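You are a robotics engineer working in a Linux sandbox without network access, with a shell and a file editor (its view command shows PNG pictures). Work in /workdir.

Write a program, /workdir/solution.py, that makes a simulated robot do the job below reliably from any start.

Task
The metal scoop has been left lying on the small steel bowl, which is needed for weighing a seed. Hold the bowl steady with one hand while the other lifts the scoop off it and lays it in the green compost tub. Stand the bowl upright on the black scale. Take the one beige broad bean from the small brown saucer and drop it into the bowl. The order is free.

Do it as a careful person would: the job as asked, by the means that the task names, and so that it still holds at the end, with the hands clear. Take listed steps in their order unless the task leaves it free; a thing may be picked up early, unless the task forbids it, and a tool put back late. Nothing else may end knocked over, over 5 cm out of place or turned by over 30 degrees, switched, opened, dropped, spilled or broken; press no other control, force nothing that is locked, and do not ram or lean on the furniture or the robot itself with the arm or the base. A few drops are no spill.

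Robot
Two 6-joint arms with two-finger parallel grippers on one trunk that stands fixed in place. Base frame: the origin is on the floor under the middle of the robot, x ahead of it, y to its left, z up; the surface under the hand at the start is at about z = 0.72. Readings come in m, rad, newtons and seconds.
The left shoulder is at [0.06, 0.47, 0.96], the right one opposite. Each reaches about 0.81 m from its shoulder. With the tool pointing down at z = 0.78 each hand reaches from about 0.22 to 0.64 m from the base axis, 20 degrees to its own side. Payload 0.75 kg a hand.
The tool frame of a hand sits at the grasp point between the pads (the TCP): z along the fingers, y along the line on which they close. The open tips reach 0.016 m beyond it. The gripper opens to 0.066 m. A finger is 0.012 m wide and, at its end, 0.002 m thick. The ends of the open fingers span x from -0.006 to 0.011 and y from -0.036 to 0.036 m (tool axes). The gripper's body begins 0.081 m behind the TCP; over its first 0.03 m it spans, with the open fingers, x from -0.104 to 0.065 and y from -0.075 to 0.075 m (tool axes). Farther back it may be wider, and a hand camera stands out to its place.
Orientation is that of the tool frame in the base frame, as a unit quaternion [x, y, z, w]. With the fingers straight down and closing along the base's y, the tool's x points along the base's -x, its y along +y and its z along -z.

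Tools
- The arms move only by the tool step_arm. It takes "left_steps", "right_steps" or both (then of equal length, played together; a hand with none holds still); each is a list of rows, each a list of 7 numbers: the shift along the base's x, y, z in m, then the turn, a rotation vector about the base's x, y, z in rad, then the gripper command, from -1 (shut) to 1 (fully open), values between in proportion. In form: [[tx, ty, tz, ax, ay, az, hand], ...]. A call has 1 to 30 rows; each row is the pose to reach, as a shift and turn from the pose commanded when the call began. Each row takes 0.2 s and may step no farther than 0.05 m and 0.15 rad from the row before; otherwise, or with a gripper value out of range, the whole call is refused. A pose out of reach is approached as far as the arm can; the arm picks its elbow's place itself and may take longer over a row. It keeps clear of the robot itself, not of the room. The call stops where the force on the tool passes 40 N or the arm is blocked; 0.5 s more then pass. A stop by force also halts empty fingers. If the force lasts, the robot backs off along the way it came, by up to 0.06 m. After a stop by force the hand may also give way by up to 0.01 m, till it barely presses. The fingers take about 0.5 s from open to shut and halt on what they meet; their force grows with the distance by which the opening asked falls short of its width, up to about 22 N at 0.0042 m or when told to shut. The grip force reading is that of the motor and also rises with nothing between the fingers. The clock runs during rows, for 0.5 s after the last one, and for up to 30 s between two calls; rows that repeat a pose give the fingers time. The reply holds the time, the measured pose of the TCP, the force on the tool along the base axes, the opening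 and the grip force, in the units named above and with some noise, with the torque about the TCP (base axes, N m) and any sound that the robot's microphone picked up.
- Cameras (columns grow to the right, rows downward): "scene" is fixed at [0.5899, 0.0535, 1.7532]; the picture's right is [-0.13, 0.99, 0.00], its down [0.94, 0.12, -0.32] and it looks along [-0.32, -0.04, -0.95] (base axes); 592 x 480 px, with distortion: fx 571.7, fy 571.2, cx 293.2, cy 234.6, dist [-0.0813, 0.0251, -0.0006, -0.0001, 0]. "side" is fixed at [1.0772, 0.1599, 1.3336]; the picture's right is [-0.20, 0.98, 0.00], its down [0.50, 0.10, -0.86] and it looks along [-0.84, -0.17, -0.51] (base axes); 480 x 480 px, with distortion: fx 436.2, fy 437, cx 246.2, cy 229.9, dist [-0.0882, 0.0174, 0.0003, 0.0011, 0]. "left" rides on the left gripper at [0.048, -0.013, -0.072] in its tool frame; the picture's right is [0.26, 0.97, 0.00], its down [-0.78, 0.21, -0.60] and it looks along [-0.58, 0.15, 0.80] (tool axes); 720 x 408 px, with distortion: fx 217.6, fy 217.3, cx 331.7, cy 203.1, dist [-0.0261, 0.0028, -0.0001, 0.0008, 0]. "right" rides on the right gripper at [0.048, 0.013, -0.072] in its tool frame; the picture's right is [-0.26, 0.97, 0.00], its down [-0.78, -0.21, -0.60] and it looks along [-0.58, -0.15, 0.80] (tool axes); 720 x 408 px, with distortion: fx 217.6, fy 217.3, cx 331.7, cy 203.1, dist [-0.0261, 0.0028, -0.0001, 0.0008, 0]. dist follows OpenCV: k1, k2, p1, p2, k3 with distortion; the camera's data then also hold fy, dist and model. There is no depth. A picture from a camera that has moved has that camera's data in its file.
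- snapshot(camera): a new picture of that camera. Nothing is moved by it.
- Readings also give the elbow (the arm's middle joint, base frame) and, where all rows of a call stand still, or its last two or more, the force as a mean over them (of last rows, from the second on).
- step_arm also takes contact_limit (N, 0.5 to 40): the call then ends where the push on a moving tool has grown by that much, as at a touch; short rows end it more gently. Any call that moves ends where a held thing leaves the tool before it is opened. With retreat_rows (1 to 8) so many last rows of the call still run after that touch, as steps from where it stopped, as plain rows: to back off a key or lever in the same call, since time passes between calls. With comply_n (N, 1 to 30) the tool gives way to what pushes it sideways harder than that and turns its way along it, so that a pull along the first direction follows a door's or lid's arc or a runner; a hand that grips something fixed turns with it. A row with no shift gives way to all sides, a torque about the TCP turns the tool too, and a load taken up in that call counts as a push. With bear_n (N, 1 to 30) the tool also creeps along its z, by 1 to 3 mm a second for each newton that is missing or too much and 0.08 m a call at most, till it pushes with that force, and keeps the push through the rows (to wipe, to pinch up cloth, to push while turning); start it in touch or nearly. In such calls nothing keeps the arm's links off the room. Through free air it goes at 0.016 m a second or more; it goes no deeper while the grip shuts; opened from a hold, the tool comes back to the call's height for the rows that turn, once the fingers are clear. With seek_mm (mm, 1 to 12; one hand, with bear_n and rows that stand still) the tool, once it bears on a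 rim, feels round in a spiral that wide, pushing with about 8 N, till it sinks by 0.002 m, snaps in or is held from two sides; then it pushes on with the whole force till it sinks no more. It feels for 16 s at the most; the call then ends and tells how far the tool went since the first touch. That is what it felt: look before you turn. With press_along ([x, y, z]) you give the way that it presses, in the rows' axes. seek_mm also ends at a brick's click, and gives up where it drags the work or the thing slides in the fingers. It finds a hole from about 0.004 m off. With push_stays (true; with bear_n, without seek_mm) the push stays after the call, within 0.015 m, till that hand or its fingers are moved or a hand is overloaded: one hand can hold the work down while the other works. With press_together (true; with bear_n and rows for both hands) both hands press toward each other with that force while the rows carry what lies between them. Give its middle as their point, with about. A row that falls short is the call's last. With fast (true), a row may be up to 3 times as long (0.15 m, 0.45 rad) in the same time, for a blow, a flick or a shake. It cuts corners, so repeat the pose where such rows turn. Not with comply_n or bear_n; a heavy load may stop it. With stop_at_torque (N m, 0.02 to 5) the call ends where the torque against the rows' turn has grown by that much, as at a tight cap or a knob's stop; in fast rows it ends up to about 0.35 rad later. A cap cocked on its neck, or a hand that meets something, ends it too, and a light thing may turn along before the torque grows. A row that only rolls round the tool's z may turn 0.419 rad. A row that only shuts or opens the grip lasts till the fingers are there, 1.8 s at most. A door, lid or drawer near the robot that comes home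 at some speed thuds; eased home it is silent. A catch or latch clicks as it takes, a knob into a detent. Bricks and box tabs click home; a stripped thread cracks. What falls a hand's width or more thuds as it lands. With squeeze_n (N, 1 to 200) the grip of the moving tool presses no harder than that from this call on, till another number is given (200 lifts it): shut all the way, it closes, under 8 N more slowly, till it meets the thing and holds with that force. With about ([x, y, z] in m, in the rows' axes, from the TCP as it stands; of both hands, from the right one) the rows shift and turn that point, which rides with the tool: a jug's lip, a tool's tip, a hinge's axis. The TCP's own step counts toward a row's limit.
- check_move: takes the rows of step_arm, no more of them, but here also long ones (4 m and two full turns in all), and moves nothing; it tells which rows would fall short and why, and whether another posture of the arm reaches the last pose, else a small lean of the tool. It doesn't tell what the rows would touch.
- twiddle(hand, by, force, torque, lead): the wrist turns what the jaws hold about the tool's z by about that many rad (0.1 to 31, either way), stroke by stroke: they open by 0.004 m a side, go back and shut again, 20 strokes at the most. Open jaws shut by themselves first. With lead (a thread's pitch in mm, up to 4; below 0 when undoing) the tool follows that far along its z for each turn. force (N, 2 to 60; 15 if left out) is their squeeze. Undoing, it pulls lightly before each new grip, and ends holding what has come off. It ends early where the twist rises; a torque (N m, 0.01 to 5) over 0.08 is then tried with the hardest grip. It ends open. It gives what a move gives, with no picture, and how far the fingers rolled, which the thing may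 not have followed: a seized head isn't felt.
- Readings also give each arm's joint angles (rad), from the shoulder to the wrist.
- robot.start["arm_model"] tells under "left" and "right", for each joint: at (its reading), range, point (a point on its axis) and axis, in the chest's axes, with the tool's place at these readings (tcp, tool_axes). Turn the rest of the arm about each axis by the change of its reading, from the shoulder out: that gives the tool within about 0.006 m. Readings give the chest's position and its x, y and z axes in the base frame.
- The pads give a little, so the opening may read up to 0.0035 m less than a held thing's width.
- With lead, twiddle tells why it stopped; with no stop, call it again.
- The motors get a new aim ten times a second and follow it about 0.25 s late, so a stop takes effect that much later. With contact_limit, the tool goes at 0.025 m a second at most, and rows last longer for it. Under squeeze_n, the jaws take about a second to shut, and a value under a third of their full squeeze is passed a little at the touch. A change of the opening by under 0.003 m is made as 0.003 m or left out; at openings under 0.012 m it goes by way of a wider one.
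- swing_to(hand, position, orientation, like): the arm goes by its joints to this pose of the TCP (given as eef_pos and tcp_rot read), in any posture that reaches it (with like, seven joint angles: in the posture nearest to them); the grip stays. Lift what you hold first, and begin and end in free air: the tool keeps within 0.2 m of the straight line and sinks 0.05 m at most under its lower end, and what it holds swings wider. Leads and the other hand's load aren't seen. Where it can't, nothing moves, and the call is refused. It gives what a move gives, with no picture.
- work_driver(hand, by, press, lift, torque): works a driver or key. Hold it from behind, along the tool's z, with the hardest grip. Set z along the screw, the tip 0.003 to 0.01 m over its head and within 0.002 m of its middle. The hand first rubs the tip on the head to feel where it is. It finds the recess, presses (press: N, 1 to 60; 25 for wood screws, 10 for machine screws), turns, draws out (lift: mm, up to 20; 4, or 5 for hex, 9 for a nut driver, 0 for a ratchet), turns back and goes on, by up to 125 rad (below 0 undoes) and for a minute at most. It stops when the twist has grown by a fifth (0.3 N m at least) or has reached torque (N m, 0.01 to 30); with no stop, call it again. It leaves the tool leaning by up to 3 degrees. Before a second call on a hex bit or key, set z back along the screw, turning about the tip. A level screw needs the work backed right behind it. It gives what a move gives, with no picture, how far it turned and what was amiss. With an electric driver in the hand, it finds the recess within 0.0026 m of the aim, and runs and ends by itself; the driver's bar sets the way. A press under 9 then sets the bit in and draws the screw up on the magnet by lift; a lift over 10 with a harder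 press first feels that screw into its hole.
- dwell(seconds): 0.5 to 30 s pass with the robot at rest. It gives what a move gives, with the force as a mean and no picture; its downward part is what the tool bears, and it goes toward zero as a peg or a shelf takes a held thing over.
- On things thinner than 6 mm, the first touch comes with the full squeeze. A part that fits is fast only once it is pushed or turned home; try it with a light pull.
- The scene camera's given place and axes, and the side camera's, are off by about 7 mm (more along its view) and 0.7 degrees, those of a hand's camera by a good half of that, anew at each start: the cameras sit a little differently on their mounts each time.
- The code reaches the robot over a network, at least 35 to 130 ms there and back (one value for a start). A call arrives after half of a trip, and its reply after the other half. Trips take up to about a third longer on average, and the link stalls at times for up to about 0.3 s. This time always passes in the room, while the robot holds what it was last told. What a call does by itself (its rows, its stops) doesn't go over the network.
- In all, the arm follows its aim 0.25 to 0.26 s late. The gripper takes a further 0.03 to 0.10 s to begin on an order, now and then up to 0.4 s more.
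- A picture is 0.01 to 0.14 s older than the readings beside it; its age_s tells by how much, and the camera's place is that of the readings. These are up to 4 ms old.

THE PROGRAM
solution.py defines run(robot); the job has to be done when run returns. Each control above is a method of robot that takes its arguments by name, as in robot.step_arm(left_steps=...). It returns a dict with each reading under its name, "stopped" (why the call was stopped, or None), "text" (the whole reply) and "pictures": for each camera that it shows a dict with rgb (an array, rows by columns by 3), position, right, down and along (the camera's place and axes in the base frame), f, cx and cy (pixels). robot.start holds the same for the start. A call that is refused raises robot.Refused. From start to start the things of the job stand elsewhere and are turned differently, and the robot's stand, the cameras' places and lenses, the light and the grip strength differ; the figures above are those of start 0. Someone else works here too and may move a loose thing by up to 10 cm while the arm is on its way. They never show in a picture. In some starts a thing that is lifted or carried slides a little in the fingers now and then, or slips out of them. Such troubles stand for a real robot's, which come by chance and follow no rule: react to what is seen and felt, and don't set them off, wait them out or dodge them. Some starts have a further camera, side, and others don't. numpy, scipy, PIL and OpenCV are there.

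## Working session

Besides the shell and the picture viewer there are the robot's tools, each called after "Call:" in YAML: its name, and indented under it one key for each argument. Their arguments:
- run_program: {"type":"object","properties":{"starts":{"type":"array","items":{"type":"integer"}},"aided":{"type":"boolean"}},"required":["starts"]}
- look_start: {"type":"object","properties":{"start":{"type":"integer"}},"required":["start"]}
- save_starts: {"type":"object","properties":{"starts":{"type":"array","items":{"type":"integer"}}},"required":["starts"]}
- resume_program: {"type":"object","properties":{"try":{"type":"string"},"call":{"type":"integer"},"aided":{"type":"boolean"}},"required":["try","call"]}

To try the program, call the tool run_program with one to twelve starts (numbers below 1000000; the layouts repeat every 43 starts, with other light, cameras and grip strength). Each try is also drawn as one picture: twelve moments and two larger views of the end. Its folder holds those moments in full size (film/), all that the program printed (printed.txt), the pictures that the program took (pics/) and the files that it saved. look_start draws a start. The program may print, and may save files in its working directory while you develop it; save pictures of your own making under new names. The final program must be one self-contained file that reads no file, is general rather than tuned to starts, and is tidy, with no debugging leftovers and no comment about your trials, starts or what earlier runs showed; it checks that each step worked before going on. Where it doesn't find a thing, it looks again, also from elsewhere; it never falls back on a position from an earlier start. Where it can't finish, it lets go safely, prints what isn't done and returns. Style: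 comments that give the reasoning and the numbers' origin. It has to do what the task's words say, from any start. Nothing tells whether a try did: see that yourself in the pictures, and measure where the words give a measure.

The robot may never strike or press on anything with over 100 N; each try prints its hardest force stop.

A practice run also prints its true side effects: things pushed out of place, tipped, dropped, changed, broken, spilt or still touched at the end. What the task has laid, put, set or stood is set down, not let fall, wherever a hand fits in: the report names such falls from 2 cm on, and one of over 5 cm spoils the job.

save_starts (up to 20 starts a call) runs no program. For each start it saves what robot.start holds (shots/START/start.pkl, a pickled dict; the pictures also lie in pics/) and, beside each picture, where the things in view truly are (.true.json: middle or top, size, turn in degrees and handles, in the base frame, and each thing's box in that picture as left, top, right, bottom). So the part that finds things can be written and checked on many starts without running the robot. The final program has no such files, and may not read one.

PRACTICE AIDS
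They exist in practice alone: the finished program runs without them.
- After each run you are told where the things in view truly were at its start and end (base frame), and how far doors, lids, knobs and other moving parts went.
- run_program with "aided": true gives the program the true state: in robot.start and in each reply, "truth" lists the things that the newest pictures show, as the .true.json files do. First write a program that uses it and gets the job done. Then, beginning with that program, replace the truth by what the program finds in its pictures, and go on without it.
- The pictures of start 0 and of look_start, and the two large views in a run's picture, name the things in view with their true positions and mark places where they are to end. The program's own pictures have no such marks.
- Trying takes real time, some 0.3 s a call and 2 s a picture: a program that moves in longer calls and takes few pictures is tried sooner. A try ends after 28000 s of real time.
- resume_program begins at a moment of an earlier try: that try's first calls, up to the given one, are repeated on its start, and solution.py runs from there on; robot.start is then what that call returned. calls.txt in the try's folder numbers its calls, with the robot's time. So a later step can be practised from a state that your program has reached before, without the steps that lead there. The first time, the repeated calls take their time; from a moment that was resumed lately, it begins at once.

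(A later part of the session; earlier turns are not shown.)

```bash
cd /workdir && cat src/z_debug.py && cat dev/ed.py && cat dev/lib.py && cat dev/show.py && cat dev/ls1.py && ls runs | tail -30 && ls dev
```

```text
import pickle, time
np.set_printoptions(precision=1, suppress=True, linewidth=220)
LOG, LAST, TRUE, LEARNT, JOB, OUT = [], {}, {}, [], [], []
_print = print
FAULT = []
def say(*a):
    OUT.append(' '.join(str(x) for x in a))
def _truth(reply):
    t = reply.get('truth')
    if t: TRUE.update({x['name']: x for x in (t['things'] if isinstance(t, dict) else t)})
def BEGIN(job):
    JOB.append(job); robot = job.robot; snap = robot.snapshot; _truth(robot.start)
    t = TRUE.get('compost tub')
    if t: FAULT.extend(FAULTS.get(min(TUBS, key=lambda s: np.linalg.norm(np.array(TUBS[s]) - t['centre'])), []))
    LAST.update({k: v for k, v in robot.start.items() if k not in ('pictures', 'text', 'truth')})
    class R:
        def __getattr__(s, k): return getattr(robot, k)
        def snapshot(s, camera):
            r = snap(camera=camera); _truth(r); LAST['t'] = r.get('t', LAST['t']); return r
    job.robot = job.left.robot = job.right.robot = R()
def END(job):
    for l in LOG: l['pic'] = dict(l['pic'], rgb=cv2.imencode('.png', l['pic']['rgb'])[1])
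    pickle.dump(dict(log=LOG, learnt=LEARNT), open('log.pkl', 'wb'))
    open('out.txt', 'w').write('\n'.join(OUT) + '\n')
def TEXT(arm, reply):
    LAST.update({k: v for k, v in reply.items() if k not in ('pictures', 'text', 'truth')})
    extra = [l for l in reply['text'].split('\n') if not l.startswith(('left', 'right', 'chest', 't:'))]
    if extra or reply['stopped']: say('   TEXT', reply['stopped'], extra)
def LEARN(arm, q, terms):
    LEARNT.append(dict(side=arm.side, q=q, got=arm.q.copy(), terms=terms, lag=(terms * arm.lag).sum(1) + q - arm.q, model=arm.lag.copy(), stops=arm.doubt[:, 0, 0].copy()))
def MOVE(arm, pose):
    say(f"  {arm.side[0]} t={LAST['t']:.0f} to", pose.p * 1000, 'err', (arm.pose.p - pose.p) * 1000, 'deg', np.degrees(rotvec(arm.pose.R @ pose.R.T)), 'way', arm.way.astype(int), 'q', np.round(arm.q, 2).tolist(), 'Fz', LAST[arm.side + '_force'][2], 'gap', round(arm.gap * 1000, 1))
def LOWER(arm, depth, behind):
    OUT[-1] += ('' if OUT[-1].endswith('N') else '\n    feel') + f" {depth*1000:.0f}:{behind*1000:.1f}/{LAST[arm.side + '_force'][2]:.0f}N"
def CALIB(hand, score):
    hand.cq = score(hand.shift[None])[0]
def LOOK(hand, picture, view, tag='look'):
    e = dict(tag=tag, cam=hand if isinstance(hand, str) else hand.side, pic=picture, read=dict(LAST), truth=dict(TRUE), fits=[],
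             state=dict(eye=view.eye, pivot=view.pivot, tip=view.tip, tip_doubt=view.tip_doubt, seen=np.packbits(view.seen > .5)))
    if not isinstance(hand, str): e.update(hold=hand.hold and (hand.hold.p, hand.hold.R), shift=hand.shift, pose=(hand.pose.p, hand.pose.R))
    LOG.append(e)
    say(f" [{len(LOG)-1}] {tag} {e['cam']}" + ('' if isinstance(hand, str) else f" shift {hand.shift*1000} cq {hand.cq:.2f}"))
NAMES = {'bowl with the scoop': 'weighing dish', 'bowl': 'weighing dish', 'scoop': 'compost scoop', 'scale': 'seed scale', 'tub': 'compost tub', 'saucer': 'bean saucer', 'bean': 'broad bean seed'}
def FOUND(shape, f):
    name = [k for k, v in globals().items() if v is shape][0]
    LOG[-1]['fits'].append(dict(shape=name, p=f.p, R=f.R, tip=f.tip, quality=f.quality, sight=f.sight))
    t = TRUE.get(NAMES[shape.name]); o = ''
    if t: o = f"off {(f.p - [*t['centre'][:2], t['foot_top_z'][0]]) * 1000} trueyaw {t['yaw']}"
    say(f"     {name} {f.p*1000} yaw {f.yaw:.0f} tip {np.degrees(f.tip)} q {f.quality:.2f} s {f.sight:.2f} {o}")
def STEP(tag, hand):
    for f in list(FAULT):
        if f[0] == tag:
            FAULT.remove(f); say('FAULT', f); _print('FAULT', f)
            if f[1] == 'drop':
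                if len(f) > 2: hand.go(hand.pose.moved(np.array(f[2])))
                hand.grip(hand.gap + 0.03); hand.grip(0); raise Trouble('injected slip')
            else:
                job = JOB[0]; P = job.places[f[1]]; mv = lambda P: Place(P.p + [*f[2][:2], 0], about_z(f[2][2]) @ P.R); job.places[f[1]] = mv(P)
                if f[1] == 'tub': job.tub_marks = {c: m and mv(m) for c, m in job.tub_marks.items()}
    if not TRUE: return say(' STEP', tag, 'gap', hand.gap)
    picture = hand.robot.snapshot(camera=hand.side)['pictures'][hand.side]
    view = View(picture); view.eye = view.eye + hand.pose.R @ hand.shift; view.pivot, view.tip, view.tip_doubt = hand.pose.p, hand.tip, 0.06; view.hide(hand.fingers())
    LOOK(hand, picture, view, tag); o = f'     gap {hand.gap*1000:.1f}'
    for n in ('weighing dish', 'compost scoop', 'broad bean seed'):
        t = TRUE[n]; o += f" | {n.split()[1]} {np.array(t['centre'])*1000} y{t['yaw']:.0f} t{t['tilt']}"
    if hand.load:
        pl = hand.pose @ hand.hold; o += f" | thought {pl.p*1000} y{pl.yaw:.0f} pitch {np.degrees(np.arcsin((turn([*-hand.tip,0])@pl.R)[2,0])):.0f}"
    say(o)
def MISS(m): say('   miss', np.array(m) * (1 if isinstance(m, tuple) else 1000))
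def TROUBLE(job, t):
    say('TROUBLE', t); job.overview('scene'); LOG[-1]['tag'] = 'trouble'
    if TRUE: say('     ' + ' | '.join(f"{n.split()[1]} {np.array(TRUE[n]['centre'])*1000} y{TRUE[n]['yaw']:.0f} t{TRUE[n]['tilt']}" for n in dict.fromkeys(NAMES.values()) if n in TRUE))
def edit(f,*pairs):
    f='/workdir/src/'+f; d=open(f).read()
    for a,b in zip(pairs[::2],pairs[1::2]):
        assert d.count(a)==1,(d.count(a),a)
        d=d.replace(a,b)
    open(f,'w').write(d)
def between(f,a,b,new):
    f='/workdir/src/'+f; d=open(f).read(); i=d.index(a); j=d.index(b,i+1) if b else len(d)
    open(f,'w').write(d[:i]+new+d[j:])
import pickle,sys,cv2,numpy as np,glob,time,types,os
sys.path.insert(0,'/workdir')
from mont import mont
for f in ('a_head','b_arm','c_shapes','d_view','e_hand','f_job'): exec(compile(open(f'/workdir/src/{f}.py').read(),f,'exec'))
np.set_printoptions(precision=1,suppress=True,linewidth=200)
def load(run):
    D=pickle.load(open(sorted(glob.glob(f'/workdir/runs/{run}/log.pkl'))[-1],'rb'))
    return D['log']
def view_of(l):
    pic=dict(l['pic'],rgb=cv2.imdecode(l['pic']['rgb'],1)); v=View(pic); s=l['state']
    v.eye,v.pivot,v.tip,v.tip_doubt=s['eye'],s['pivot'],s['tip'],s['tip_doubt']; v.seen=np.unpackbits(s['seen'])[:v.seen.size].reshape(v.seen.shape).astype(np.float32)
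    return v
def fits_of(l): return [(globals()[f['shape']],Sighting(f['p'],f['R'],f['tip'],0,f['quality'],f['sight'])) for f in l['fits']]
def draw(v,fits,zoom=1,crop=None):
    im=v.rgb[...,::-1].copy(); im=255*(im/255)**.8; im[...,0]=np.maximum(im[...,0],(1-v.seen)*90)
    im=cv2.resize(im.astype(np.uint8),None,fx=zoom,fy=zoom,interpolation=cv2.INTER_AREA if zoom<1 else cv2.INTER_CUBIC); allp=[]
    for sh,pl in fits:
        tip=getattr(pl,'tip',np.zeros(2)); P=Place(v.as_seen(pl.p,tip),turn([*tip,0])@pl.R)
        pts,sg=v.probes(sh,P,0.0); uv=(v.pixels(P.of(pts[:len(sg)]))+.5)*zoom-.5; allp.append(uv)
        for q in uv:
            if abs(q).max()<5000: cv2.circle(im,tuple(np.round(q*8).astype(int)),7,(0,255,255),-1,cv2.LINE_AA,3)
    if crop:
        c=np.median(np.vstack(allp),0) if allp else np.array(im.shape[1::-1])/2; x0=int(np.clip(c[0]-crop[0]/2,0,max(0,im.shape[1]-crop[0]))); y0=int(np.clip(c[1]-crop[1]/2,0,max(0,im.shape[0]-crop[1])))
        im=im[y0:y0+crop[1],x0:x0+crop[0]]
    return im
# show.py RUN:idx,idx,a-b,tag ... [z=0.66]
exec(open('/workdir/dev/lib.py').read())
ims=[];lab=[];z=.66;crop=None
for a in sys.argv[1:]:
    if a.startswith('z='): z=float(a[2:]); continue
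    if a.startswith('c='): crop=tuple(map(int,a[2:].split('x'))); continue
    run,w=a.split(':'); L=load(run)
    for x in w.split(','):
        if x.lstrip('-').isdigit(): I=[int(x)%len(L)]
        elif x[0].isdigit(): I=range(int(x.split('-')[0]),min(len(L),int(x.split('-')[1])+1))
        else: I=[i for i,l in enumerate(L) if l['tag']==x]
        for i in I:
            l=L[i]; ims.append(draw(view_of(l),fits_of(l),z,crop)); lab.append(f"{run[-7:]} {i} {l['tag']} "+' '.join(f"{f['quality']:.2f}" for f in l['fits']))
mont(ims,max(1,1450//max(i.shape[1] for i in ims)),'v/a.png',lab)
exec(open('/workdir/dev/lib.py').read())
from multiprocessing import Pool
STEEL=Shape("scoop","steel",0.006,360,0.5,[(p,"steel") for p in (TROUGH,HANDLE,NECK)])
def steel(v):
    c=v.colours; light=c['light']/1.5
    return np.maximum(c['grey']*ramp(light,-1.75,-1.25),ramp(v.rgb.min(2),205,235))
def fit_freely(view, shape, start, doubt, offsets):
    state = np.zeros(6)
    def places(tries): return start.p + tries[:, :3], turn(tries[:, 3:]) @ start.R
    def agreement(tries):
        p, R = places(tries)
        return view.agreement(layers, view.as_seen(p[:, None] + points @ R.transpose(0, 2, 1), view.tip), channels)
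    def score(tries):
        fit, sight = agreement(tries)
        return (fit * sight + 0.3 * (1 - sight)).mean(1) - 0.015 * ((tries / doubt) ** 2).sum(1)
    for offset in offsets:
        layers = view.layers(shape.colours, 0.5 * offset)
        p, R = places(state[None])
        points, channels = view.probes(shape, Place(view.as_seen(p[0], view.tip), turn([*view.tip, 0]) @ R[0]), offset)
        slack = 1.3 * offset * np.linalg.norm(start.p - view.eye) / view.focus[0]
        state = search(score, state, np.minimum(np.array([1, 1, 2, *[2 / shape.radius] * 2, 1 / shape.radius]) * slack, doubt), 7, 160)
    p, R = places(state[None]); fit, sight = agreement(state[None])
    return Sighting(p[0], R[0], view.tip, score(state[None])[0], (fit * sight).sum() / (sight.sum() + 1), sight.mean())
def one(a):
    run,i=a; l=load(run)[i]; v=view_of(l); v.colours['steel']=steel(v); t=l['truth']['compost scoop']; t0=time.time()
    near=np.array([*t['centre'][:2],.77])+[.03,-.04,0]; starts=[]
    for plan in v.candidates(STEEL,near,.2,6):
        for height,pitch,roll in ((0.02,-6,0),(0.037,0,90),(0.037,0,-90),(0.07,-25,0),(0.07,25,0),(0.09,15,90),(0.09,15,-90),(0.1,0,0)):
            body=plan.of([.03,0,0]); p=v.eye+(body-v.eye)*(BENCH+height-v.eye[2])/(body-v.eye)[2]
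            R=plan.R@turn([0,np.radians(pitch),0])@turn([np.radians(roll),0,0]); starts.append(Place(p-R[:,0]*.03,R))
    D=np.array([.04,.04,.025,.4,.4,.4])
    fits=sorted((fit_freely(v,STEEL,s,D,(6.,3.)) for s in starts),key=lambda f:-f.score)
    fits=sorted((fit_freely(v,STEEL,s,D,(3.,1.5)) for s in fits[:8]),key=lambda f:-f.score); f=fits[0]
    mid=f.p
    print(run,i,f"q {f.quality:.2f} s {f.sight:.2f} off",(mid-t['centre'])*1000,'yaw',round(wrap(f.yaw-t['yaw']-180)),'tilt',round(tilt_of(f.R)),t['tilt'],[round(g.quality,2) for g in fits[1:5]],round(time.time()-t0))
    a=draw(v,[(STEEL,f)],1.2,(360,220)); v.rgb=np.dstack([v.colours['steel']*255]*3); return np.vstack([a,draw(v,[(STEEL,f)],1.2,(360,220))])
if __name__=='__main__':
    C=[('014_start7',23),('014_start7',27),('014_start7',44),('014_start8',24),('014_start9',23),('014_start9',27),('014_start9',36),('016_start20',40)]
    mont(Pool(4).map(one,C),4,'v/a.png',[f'{a[4:]} {b}' for a,b in C])
013_start6
013_start7
013_start8
013_start9
014_start13
014_start14
014_start5
014_start7
014_start8
014_start9
015_start11
015_start13
015_start15
015_start16
015_start17
015_start4
015_start6
015_start8
016_start18
016_start19
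016_start20
016_start21
016_start22
016_start23
016_start24
016_start26
016_start27
016_start28
016_start29
016_start30
ba2.py
ba3.py
ba4.py
base.py
clr.py
clr2.py
cls.py
e1.py
e2.py
e3.py
e4.py
ed.py
fing.py
fing2.py
fing3.py
fr.py
lag.py
lib.py
ls1.py
m1.py
m2.py
m3.py
mg.py
p1.py
q1.py
q2.py
q3.py
seg.py
sfm.py
shape.py
show.py
st.py
t1.py
u1.py
u2.py
u3.py
u4.py
v1.py
v2.py
```

```bash
cd /workdir; ls runs/016_start20; sed -n 1,400p runs/016_start20/out.txt | cut -c1-220 | tail -70
```

```text
calls.txt
film
film.png
log.pkl
out.txt
pics
printed.txt
solution.py
     TUB [260.2 318.4 720.9] yaw -11 tip [-1.  -1.4] q 0.51 s 0.83 off [-5.8 14.4  1.9] trueyaw -12.0
  l t=151 to [ 290.  350. 1050.] err [ 1.1 -2.   0.4] deg [-0.2  0.  -0.2] way [-1  1 -1  1  1 -1] q [0.48, -0.32, 1.94, 0.0, 1.53, 0.48] Fz -6.9 gap 65.6
 [37] look scene
     TUB [248.3 312.9 720.1] yaw 169 tip [ 0. -0.] q 0.46 s 1.00 off [-17.7   9.9   1.1] trueyaw -12.0
  l t=154 to [ 198.3  312.9 1020. ] err [ 0.5  2.1 -1.2] deg [ 0.2 -0.   0.1] way [ 1 -1  1 -1 -1  1] q [0.84, -0.49, 2.18, -0.0, 1.46, 0.85] Fz 3.8 gap 65.6
 [38] look left shift [ 0.7  0.6 -1.5] cq 0.66
     TUB [269.1 316.2 720.9] yaw 170 tip [-0.5  0.1] q 0.48 s 0.88 off [ 3.1 13.2  1.9] trueyaw -12.0
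  l t=158 to [ 290.  350. 1050.] err [-0.2 -2.8  2. ] deg [-0.3 -0.2 -0.3] way [-1  1 -1  1  1 -1] q [0.49, -0.33, 1.94, 0.0, 1.53, 0.48] Fz -7.2 gap 65.6
 [39] look side
     TUB [317.8 289.1 718.6] yaw -11 tip [ 0. -0.] q 0.50 s 0.44 off [ 51.8 -13.9  -0.4] trueyaw -12.0
  l t=164 to [ 267.8  289.1 1020. ] err [-0.4  1.5 -2.3] deg [0.3 0.2 0.2] way [ 1  1  1 -1 -1  1] q [0.72, -0.26, 1.99, -0.0, 1.42, 0.72] Fz 6.0 gap 65.6
 [40] look left shift [ 0.8  0.7 -1.4] cq 0.67
     TUB [264.7 313.8 722.8] yaw -11 tip [-0.6 -0.9] q 0.72 s 0.70 off [-1.3 10.8  3.8] trueyaw -12.0
  l t=169 to [ 290.  350. 1050.] err [-0.2 -1.8  0.9] deg [-0.1 -0.1 -0.3] way [-1 -1 -1  1  1 -1] q [0.49, -0.33, 1.94, 0.0, 1.53, 0.48] Fz -8.3 gap 65.6
 [41] look scene
     TUB [247.8 310.7 722.9] yaw -11 tip [0. 0.] q 0.46 s 1.00 off [-18.2   7.7   3.9] trueyaw -12.0
 [42] look side
     TUB [304.8 322.9 722.9] yaw 78 tip [0. 0.] q 0.56 s 0.38 off [38.8 19.9  3.9] trueyaw -12.0
     LIGHT_SCOOP [266.8 304.3 760.4] yaw 15 tip [-0.6 -0.9] q 0.48 s 0.94 off [14.8  7.3 27.4] trueyaw -155.0
  r t=176 to [ 287.1  -22.6 1020. ] err [ 2.4 -0.8 -5. ] deg [-0.7  0.2 -0.2] way [ 1  1 -1  1  1  1] q [1.1, 0.54, 0.93, -0.0, 1.68, 1.1] Fz -9.9 gap 65.8
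 [43] look right shift [-1.   2.1 -0.2] cq 0.73
     STACK [360.2   9.6 721.1] yaw 76 tip [-0.7 -1.3] q 0.34 s 0.91 off [5.2 8.6 1.1] trueyaw -91.0
  r t=182 to [ 290. -350. 1050.] err [-1.7  0.7  0.2] deg [ 0.5 -0.   0. ] way [-1 -1  1  1  1 -1] q [0.48, -0.33, 1.95, 0.01, 1.52, 0.48] Fz 4.1 gap 65.8
  l t=184 to [ 211.8  305.2 1020. ] err [-0.2  2.2 -1. ] deg [-0.1 -0.1  0.6] way [ 1 -1  1  1 -1  1] q [0.82, -0.45, 2.14, 0.0, 1.44, 0.83] Fz 5.2 gap 65.6
 [44] look left shift [ 0.8  0.7 -1.4] cq 0.66
     SCOOP [272.1 302.8 763.6] yaw 19 tip [0.8 0.8] q 0.56 s 1.00 off [20.1  5.8 31.6] trueyaw -155.0
  l t=195 to [231.4 290.7 929.6] err [0.1 0.3 0.9] deg [ 0.5  0.2 -0.1] way [-1  1  1 -1 -1  1] q [0.81, -0.27, 2.31, -0.01, 1.1, 1.15] Fz 6.8 gap 44.8
 [45] look left shift [ 0.8  0.6 -1.2] cq 0.59
     SCOOP [267.6 309.2 764.4] yaw 21 tip [2.  1.4] q 0.56 s 1.00 off [15.6 12.2 32.4] trueyaw -155.0
  l t=199 to [228.6 295.1 870.8] err [ 0.2 -0.9 -0.5] deg [ 0.   0.  -0.1] way [-1  1  1  1 -1  1] q [0.81, -0.16, 2.44, -0.01, 0.84, 1.18] Fz 7.9 gap 44.8
 [46] look left shift [-5.6  1.  17.2] cq 0.40
     SCOOP [275.6 309.5 750.3] yaw 19 tip [-4.4 -3. ] q 0.49 s 0.90 off [23.6 12.5 18.3] trueyaw -155.0
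  l t=202 to [235.8 296.9 825.8] err [-0.4  0.9  0.4] deg [ 0.   0.1 -0.1] way [-1  1  1  1 -1 -1] q [0.78, -0.01, 2.48, -0.0, 0.66, 1.11] Fz 8.2 gap 44.8
 [47] look left shift [-5.6  1.1 17.5] cq 0.39
     SCOOP [270.4 312.8 750.3] yaw 22 tip [1.8 1.3] q 0.45 s 0.82 off [18.4 15.8 18.3] trueyaw -155.0
   miss [ 3.4  1.6 50. ]
    feel 5:0.4/8N 10:-0.3/8N 15:0.3/5N 20:0.0/9N 25:0.4/8N 30:-0.2/8N 35:0.0/9N 40:-0.3/9N 45:-0.4/9N 50:-0.2/8N
 [48] at scoop left shift [-5.6  1.1 17.5] cq 0.39
     gap 44.8 | dish [355.   1. 743.] y-91 t0 | scoop [263. 297. 790.] y-157 t23 | bean [ 230. -100.  727.] y-90 t0
 [49] held scoop left shift [-5.6  1.1 17.5] cq 0.39
     gap 10.6 | dish [355.   1. 743.] y-91 t0 | scoop [263. 302. 789.] y-157 t21 | bean [ 230. -100.  727.] y-90 t0 | thought [273.3 311.4 750.5] y22 pitch -26
  l t=220 to [234.4 296.7 805.9] err [ 0.2  1.4 -2.1] deg [0.1 0.1 0.3] way [-1 -1 -1  1  1 -1] q [0.78, 0.06, 2.51, -0.01, 0.55, 1.19] Fz -15.5 gap 10.4
 [50] look scene
     TUB [283.4 332.8 722.9] yaw 78 tip [-0.  0.] q 0.46 s 0.49 off [16.4 30.8  3.9] trueyaw -12.0
 [51] look side
     TUB [285.9 328.1 722.9] yaw 12 tip [-0. -0.] q 0.40 s 0.08 off [18.9 26.1  3.9] trueyaw -12.0
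  l t=226 to [234.6 298.1 928.3] err [ 1.2 -1.2  0.7] deg [ 0.  -0.1  0.1] way [-1 -1 -1  1  1 -1] q [0.79, -0.28, 2.32, -0.01, 1.08, 1.18] Fz -10.7 gap 10.4
TROUBLE the left hand does not reach [0.3 0.3 0.9]
 [52] look scene
     dish [355.   1. 743.] y-91 t0 | scoop [263. 302. 944.] y-157 t21 | scale [ 325. -250.  729.] y-90 t0 | tub [267. 302. 767.] y-12 t1 | saucer [ 230. -100.  730.] y-90 t0 | bean [ 230. -100.  727.] y-90 t0
 [53] look scene
     TUB [282.9 333.  723. ] yaw 78 tip [-0. -0.] q 0.38 s 0.62 off [15.9 31.   4. ] trueyaw -12.0
 [54] look side
     TUB [327.3 253.5 723. ] yaw 150 tip [0. 0.] q 0.44 s 0.12 off [ 60.3 -48.5   4. ] trueyaw -12.0
TROUBLE the left hand does not reach [0.3 0.3 0.9]
 [55] look scene
     dish [355.   1. 743.] y-91 t0 | scoop [263. 302. 944.] y-157 t21 | scale [ 325. -250.  729.] y-90 t0 | tub [267. 302. 767.] y-12 t1 | saucer [ 230. -100.  730.] y-90 t0 | bean [ 230. -100.  727.] y-90 t0
 [56] look scene
     TUB [283.4 333.1 722.9] yaw 78 tip [-0.  0.] q 0.38 s 0.62 off [16.4 31.1  3.9] trueyaw -12.0
 [57] look side
     TUB [326.4 260.3 722.8] yaw 153 tip [-0.  0.] q 0.46 s 0.12 off [ 59.4 -41.7   3.8] trueyaw -12.0
TROUBLE the left hand does not reach [0.3 0.3 0.9]
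 [58] look scene
     dish [355.   1. 743.] y-91 t0 | scoop [263. 302. 944.] y-157 t21 | scale [ 325. -250.  729.] y-90 t0 | tub [267. 302. 767.] y-12 t1 | saucer [ 230. -100.  730.] y-90 t0 | bean [ 230. -100.  727.] y-90 t0
  l t=241 to [234.4 296.7 875.9] err [-1.5  0.2 -0.2] deg [-0.2 -0.2 -0.5] way [ 1  1  1  1 -1 -1] q [0.79, -0.18, 2.43, -0.01, 0.85, 1.17] Fz 6.6 gap 10.4
  l t=244 to [234.4 296.7 787.9] err [1.1 0.8 1.1] deg [ 0.4 -0.   0.1] way [-1  1  1 -1 -1  1] q [0.79, 0.12, 2.51, -0.03, 0.49, 1.2] Fz 7.1 gap 10.4
    feel 2:-0.0/7N 4:0.4/8N 6:0.2/7N 8:0.2/8N 10:0.6/8N 12:0.3/8N 14:1.6/7N 16:1.1/9N 18:1.3/10N 20:1.5/10N 22:1.9/12N 24:1.8/12N 26:2.3/13N 28:2.5/12N 30:2.0/12N 32:2.7/12N 34:4.6/12N 36:6.6/12N
  l t=272 to [235.3 296.  798.5] err [-0.4  0.7  3.3] deg [0.3 0.5 0.6] way [ 1 -1 -1  1  1 -1] q [0.79, 0.07, 2.51, -0.02, 0.54, 1.22] Fz -13.4 gap 27.2
  l t=274 to [234.9 296.7 890. ] err [ 0.2 -2.2  0.4] deg [-0.4 -0.1 -0. ] way [ 1 -1 -1  1  1 -1] q [0.79, -0.2, 2.4, -0.01, 0.91, 1.21] Fz -11.0 gap 27.2
  l t=277 to [ 290.  350. 1050.] err [ 4.1 -2.2 -1.3] deg [ 0.3 -0.5 -0.3] way [-1  1 -1 -1  1 -1] q [0.49, -0.32, 1.94, -0.01, 1.52, 0.48] Fz -5.2 gap 66.0
```

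View /workdir/runs/016_start20/film.png

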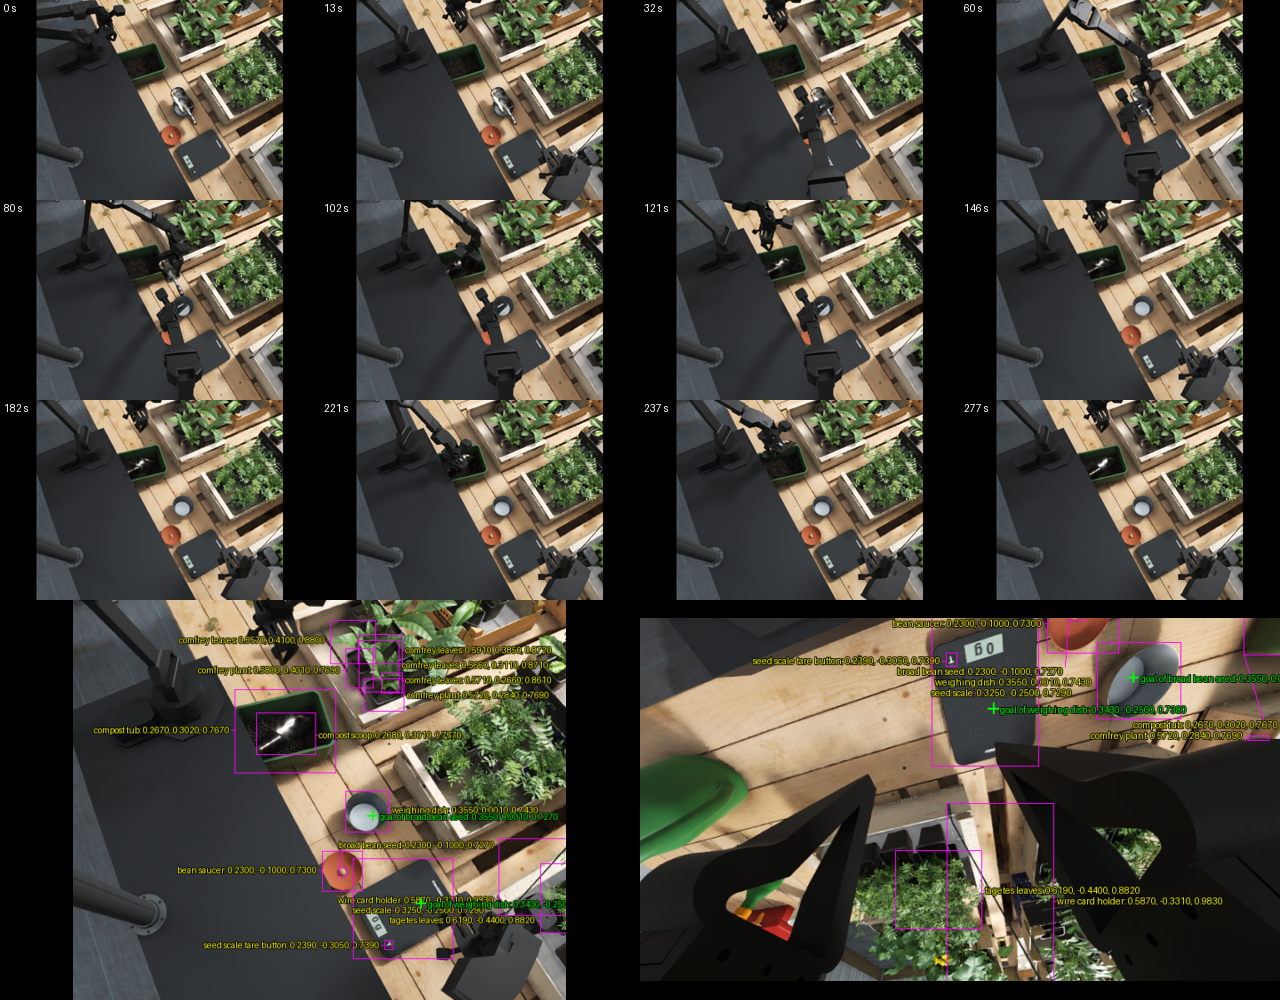

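```bash
cd /workdir && cat src/z_tubs.py; sed -n 1,400p runs/016_start20/out.txt | cut -c1-240 | sed -n 1,110p | grep -v "^  [lr] t=" | tail -62
```

```text
TUBS = {0: [0.35, 0.289, 0.765], 1: [0.407, 0.356, 0.765], 2: [0.337, 0.293, 0.765], 3: [0.361, 0.384, 0.765], 4: [0.358, 0.307, 0.765], 5: [0.334, 0.32, 0.765], 6: [0.355, 0.243, 0.765], 7: [0.384, 0.264, 0.765], 8: [0.338, 0.245, 0.765], 9: [0.358, 0.253, 0.765], 10: [0.336, 0.315, 0.765], 11: [0.327, 0.401, 0.765], 12: [0.313, 0.313, 0.765], 13: [0.359, 0.289, 0.765], 14: [0.3, 0.224, 0.765], 15: [0.372, 0.404, 0.765], 16: [0.371, 0.253, 0.765], 17: [0.347, 0.379, 0.765], 18: [0.327, 0.302, 0.765], 19: [0.383, 0.385, 0.765], 20: [0.262, 0.31, 0.77], 21: [0.387, 0.385, 0.765], 22: [0.335, 0.334, 0.765], 23: [0.395, 0.245, 0.765], 24: [0.4, 0.359, 0.765], 25: [0.347, 0.321, 0.765], 26: [0.336, 0.32, 0.765], 27: [0.304, 0.325, 0.765], 28: [0.361, 0.288, 0.765], 29: [0.29, 0.363, 0.765], 30: [0.326, 0.339, 0.765], 31: [0.374, 0.254, 0.765]}
     gap 66.0 | dish [355.  -1. 743.] y-90 t0 | scoop [355. -10. 778.] y-89 t9 | bean [ 230. -100.  727.] y-90 t0
 [10] look right shift [-1.   2.2 -0.2] cq 0.78
     STACK [359.   14.7 720.1] yaw 92 tip [-1.  -0.6] q 0.53 s 0.82 off [ 4.  15.7  0.1] trueyaw -90.0
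 [11] look right shift [-1.   2.1 -0.2] cq 0.75
     STACK [356.9  14.9 719.6] yaw 92 tip [-1.1 -1.1] q 0.52 s 0.71 off [ 1.9 15.9 -0.4] trueyaw -90.0
 [12] look right shift [-1.   2.1 -0.3] cq 0.72
     STACK [356.5  14.6 719.5] yaw 91 tip [-1.3 -1.2] q 0.50 s 0.66 off [ 1.5 15.6 -0.5] trueyaw -90.0
   miss [ 0.2  0.1 26.4]
    feel 5:-0.3/5N 11:-0.1/5N 16:-0.3/6N 21:-0.4/6N 26:-0.4/6N
 [13] at bowl right shift [-1.   2.1 -0.3] cq 0.72
     gap 19.0 | dish [355.  -1. 743.] y-90 t0 | scoop [356. -10. 778.] y-89 t9 | bean [ 230. -100.  727.] y-90 t0
 [14] held bowl right shift [-1.   2.1 -0.3] cq 0.72
     gap 1.8 | dish [353.  -1. 744.] y-90 t1 | scoop [351. -10. 779.] y-89 t9 | bean [ 230. -100.  727.] y-90 t0 | thought [357.   14.3 718.9] y91 pitch 0
 [15] look left shift [ 1.   0.7 -2.1] cq 0.67
     STACK [354.1   4.4 720.3] yaw 88 tip [ 1.5 -1.3] q 0.52 s 0.79 off [1.1 5.4 1.3] trueyaw -90.0
   miss [  8.  -71.2]
 [16] look left shift [ 0.9  0.6 -2. ] cq 0.66
     STACK [354.2  12.5 720.9] yaw 88 tip [-0.1 -1.8] q 0.51 s 0.61 off [ 1.2 12.5  1.9] trueyaw -90.0
 [17] look left shift [ 0.9  0.6 -1.9] cq 0.65
     STACK [355.2  13.1 719.4] yaw 88 tip [-1.2 -1.5] q 0.53 s 0.52 off [ 2.2 13.1  0.4] trueyaw -90.0
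   miss [ 2.3  1.1 42.6]
    feel 5:-0.2/6N 9:0.1/5N 14:-0.0/6N 19:-0.3/5N 24:0.2/5N 28:0.5/6N 33:-0.1/7N 38:-0.7/6N 43:-0.4/7N
 [18] at scoop left shift [ 0.9  0.6 -1.9] cq 0.65
     gap 26.0 | dish [353.   0. 744.] y-90 t1 | scoop [352. -10. 779.] y-89 t9 | bean [ 230. -100.  727.] y-90 t0
 [19] held scoop left shift [ 0.9  0.6 -1.9] cq 0.65
     gap 2.8 | dish [354.  -1. 743.] y-91 t0 | scoop [352. -10. 778.] y-91 t12 | bean [ 230. -100.  727.] y-90 t0 | thought [364.   -3.8 774.6] y101 pitch 8
 [20] scooplift left shift [ 0.9  0.6 -1.9] cq 0.65
     gap 2.4 | dish [354.   0. 744.] y-91 t1 | scoop [352.  -3. 809.] y-92 t16 | bean [ 230. -100.  727.] y-90 t0 | thought [362.7   3.1 807.9] y101 pitch 9
 [21] scooplift left shift [ 0.9  0.6 -1.9] cq 0.65
     gap 2.4 | dish [354.   0. 744.] y-91 t2 | scoop [364.  41. 851.] y-92 t17 | bean [ 230. -100.  727.] y-90 t0 | thought [374.6  46.6 849.9] y101 pitch 8
 [22] scooplift left shift [ 0.9  0.6 -1.9] cq 0.65
     gap 2.4 | dish [354.   0. 744.] y-90 t2 | scoop [354. 128. 868.] y-92 t18 | bean [ 230. -100.  727.] y-90 t0 | thought [364.4 133.5 866.2] y101 pitch 8
 [23] look scene
     TUB [267.6 310.1 723.9] yaw -9 tip [-0.  0.] q 0.40 s 0.77 off [3.6 4.1 4.9] trueyaw -10.0
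 [24] look side
     TUB [290.6 329.7 723.9] yaw 80 tip [-0.  0.] q 0.60 s 0.31 off [26.6 23.7  4.9] trueyaw -10.0
 [25] midway scoop left shift [ 0.9  0.6 -1.9] cq 0.65
     gap 2.4 | dish [354.   0. 744.] y-90 t2 | scoop [304. 218. 884.] y-92 t17 | bean [ 230. -100.  727.] y-90 t0 | thought [313.6 223.6 880.1] y101 pitch 8
 [26] nearTub left shift [ 0.9  0.6 -1.9] cq 0.65
     gap 2.4 | dish [354.   0. 744.] y-90 t2 | scoop [260. 305. 886.] y-158 t29 | bean [ 230. -100.  727.] y-90 t0 | thought [263.  308.7 881. ] y35 pitch 19
 [27] look scene
     TUB [244.6 312.8 724. ] yaw 171 tip [0. 0.] q 0.37 s 0.78 off [-19.4   6.8   5. ] trueyaw -10.0
 [28] look side
     TUB [327.1 292.4 723.9] yaw 170 tip [0. 0.] q 0.54 s 0.20 off [ 63.1 -13.6   4.9] trueyaw -10.0
 [29] intub0 left shift [ 0.9  0.6 -1.9] cq 0.65
     gap 2.0 | dish [354.   0. 744.] y-90 t2 | scoop [248. 301. 802.] y-155 t29 | bean [ 230. -100.  727.] y-90 t0 | thought [260.8 308.8 794.1] y36 pitch 19
    feel 2:0.6/9N 4:1.5/10N 6:1.9/11N 8:1.9/10N 10:1.5/12N 12:2.6/12N 14:3.0/15N 16:3.9/15N 18:4.8/18N 20:5.7/21N 22:6.6/21N
 [30] intub left shift [ 0.9  0.6 -1.9] cq 0.65
     gap 4.0 | dish [355.   0. 744.] y-90 t2 | scoop [251. 302. 794.] y-154 t27 | bean [ 230. -100.  727.] y-90 t0 | thought [261.8 305.2 778.3] y36 pitch 19
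 [31] released left shift [ 0.9  0.6 -1.9] cq 0.65
     gap 24.0 | dish [354.   1. 744.] y-90 t2 | scoop [251. 299. 799.] y-154 t25 | bean [ 230. -100.  727.] y-90 t0
 [32] look left shift [ 0.8  0.6 -1.8] cq 0.66
     TUB [259.1 319.3 722.1] yaw -10 tip [-1.1 -1.4] q 0.56 s 0.81 off [-5.9 15.3  3.1] trueyaw -11.0
 [33] look scene
     TUB [247.3 312.7 722. ] yaw -10 tip [-0. -0.] q 0.45 s 1.00 off [-17.7   8.7   3. ] trueyaw -11.0
 [34] look side
     TUB [303.5 324.1 722.3] yaw 79 tip [0. 0.] q 0.54 s 0.37 off [38.5 20.1  3.3] trueyaw -11.0
     LIGHT_SCOOP [266.6 317.1 766.4] yaw 30 tip [-1.1 -1.4] q 0.50 s 1.00 off [14.6 19.1 33.4] trueyaw -154.0
TROUBLE the scoop does not lie in the tub
 [35] look scene
     dish [354.   1. 744.] y-90 t2 | scoop [252. 298. 799.] y-154 t25 | scale [ 325. -250.  729.] y-90 t0 | tub [265. 304. 767.] y-11 t2 | saucer [ 230. -100.  730.] y-90 t0 | bean [ 230. -100.  727.] y-90 t0
 [36] look left shift [ 0.8  0.6 -1.7] cq 0.65
```

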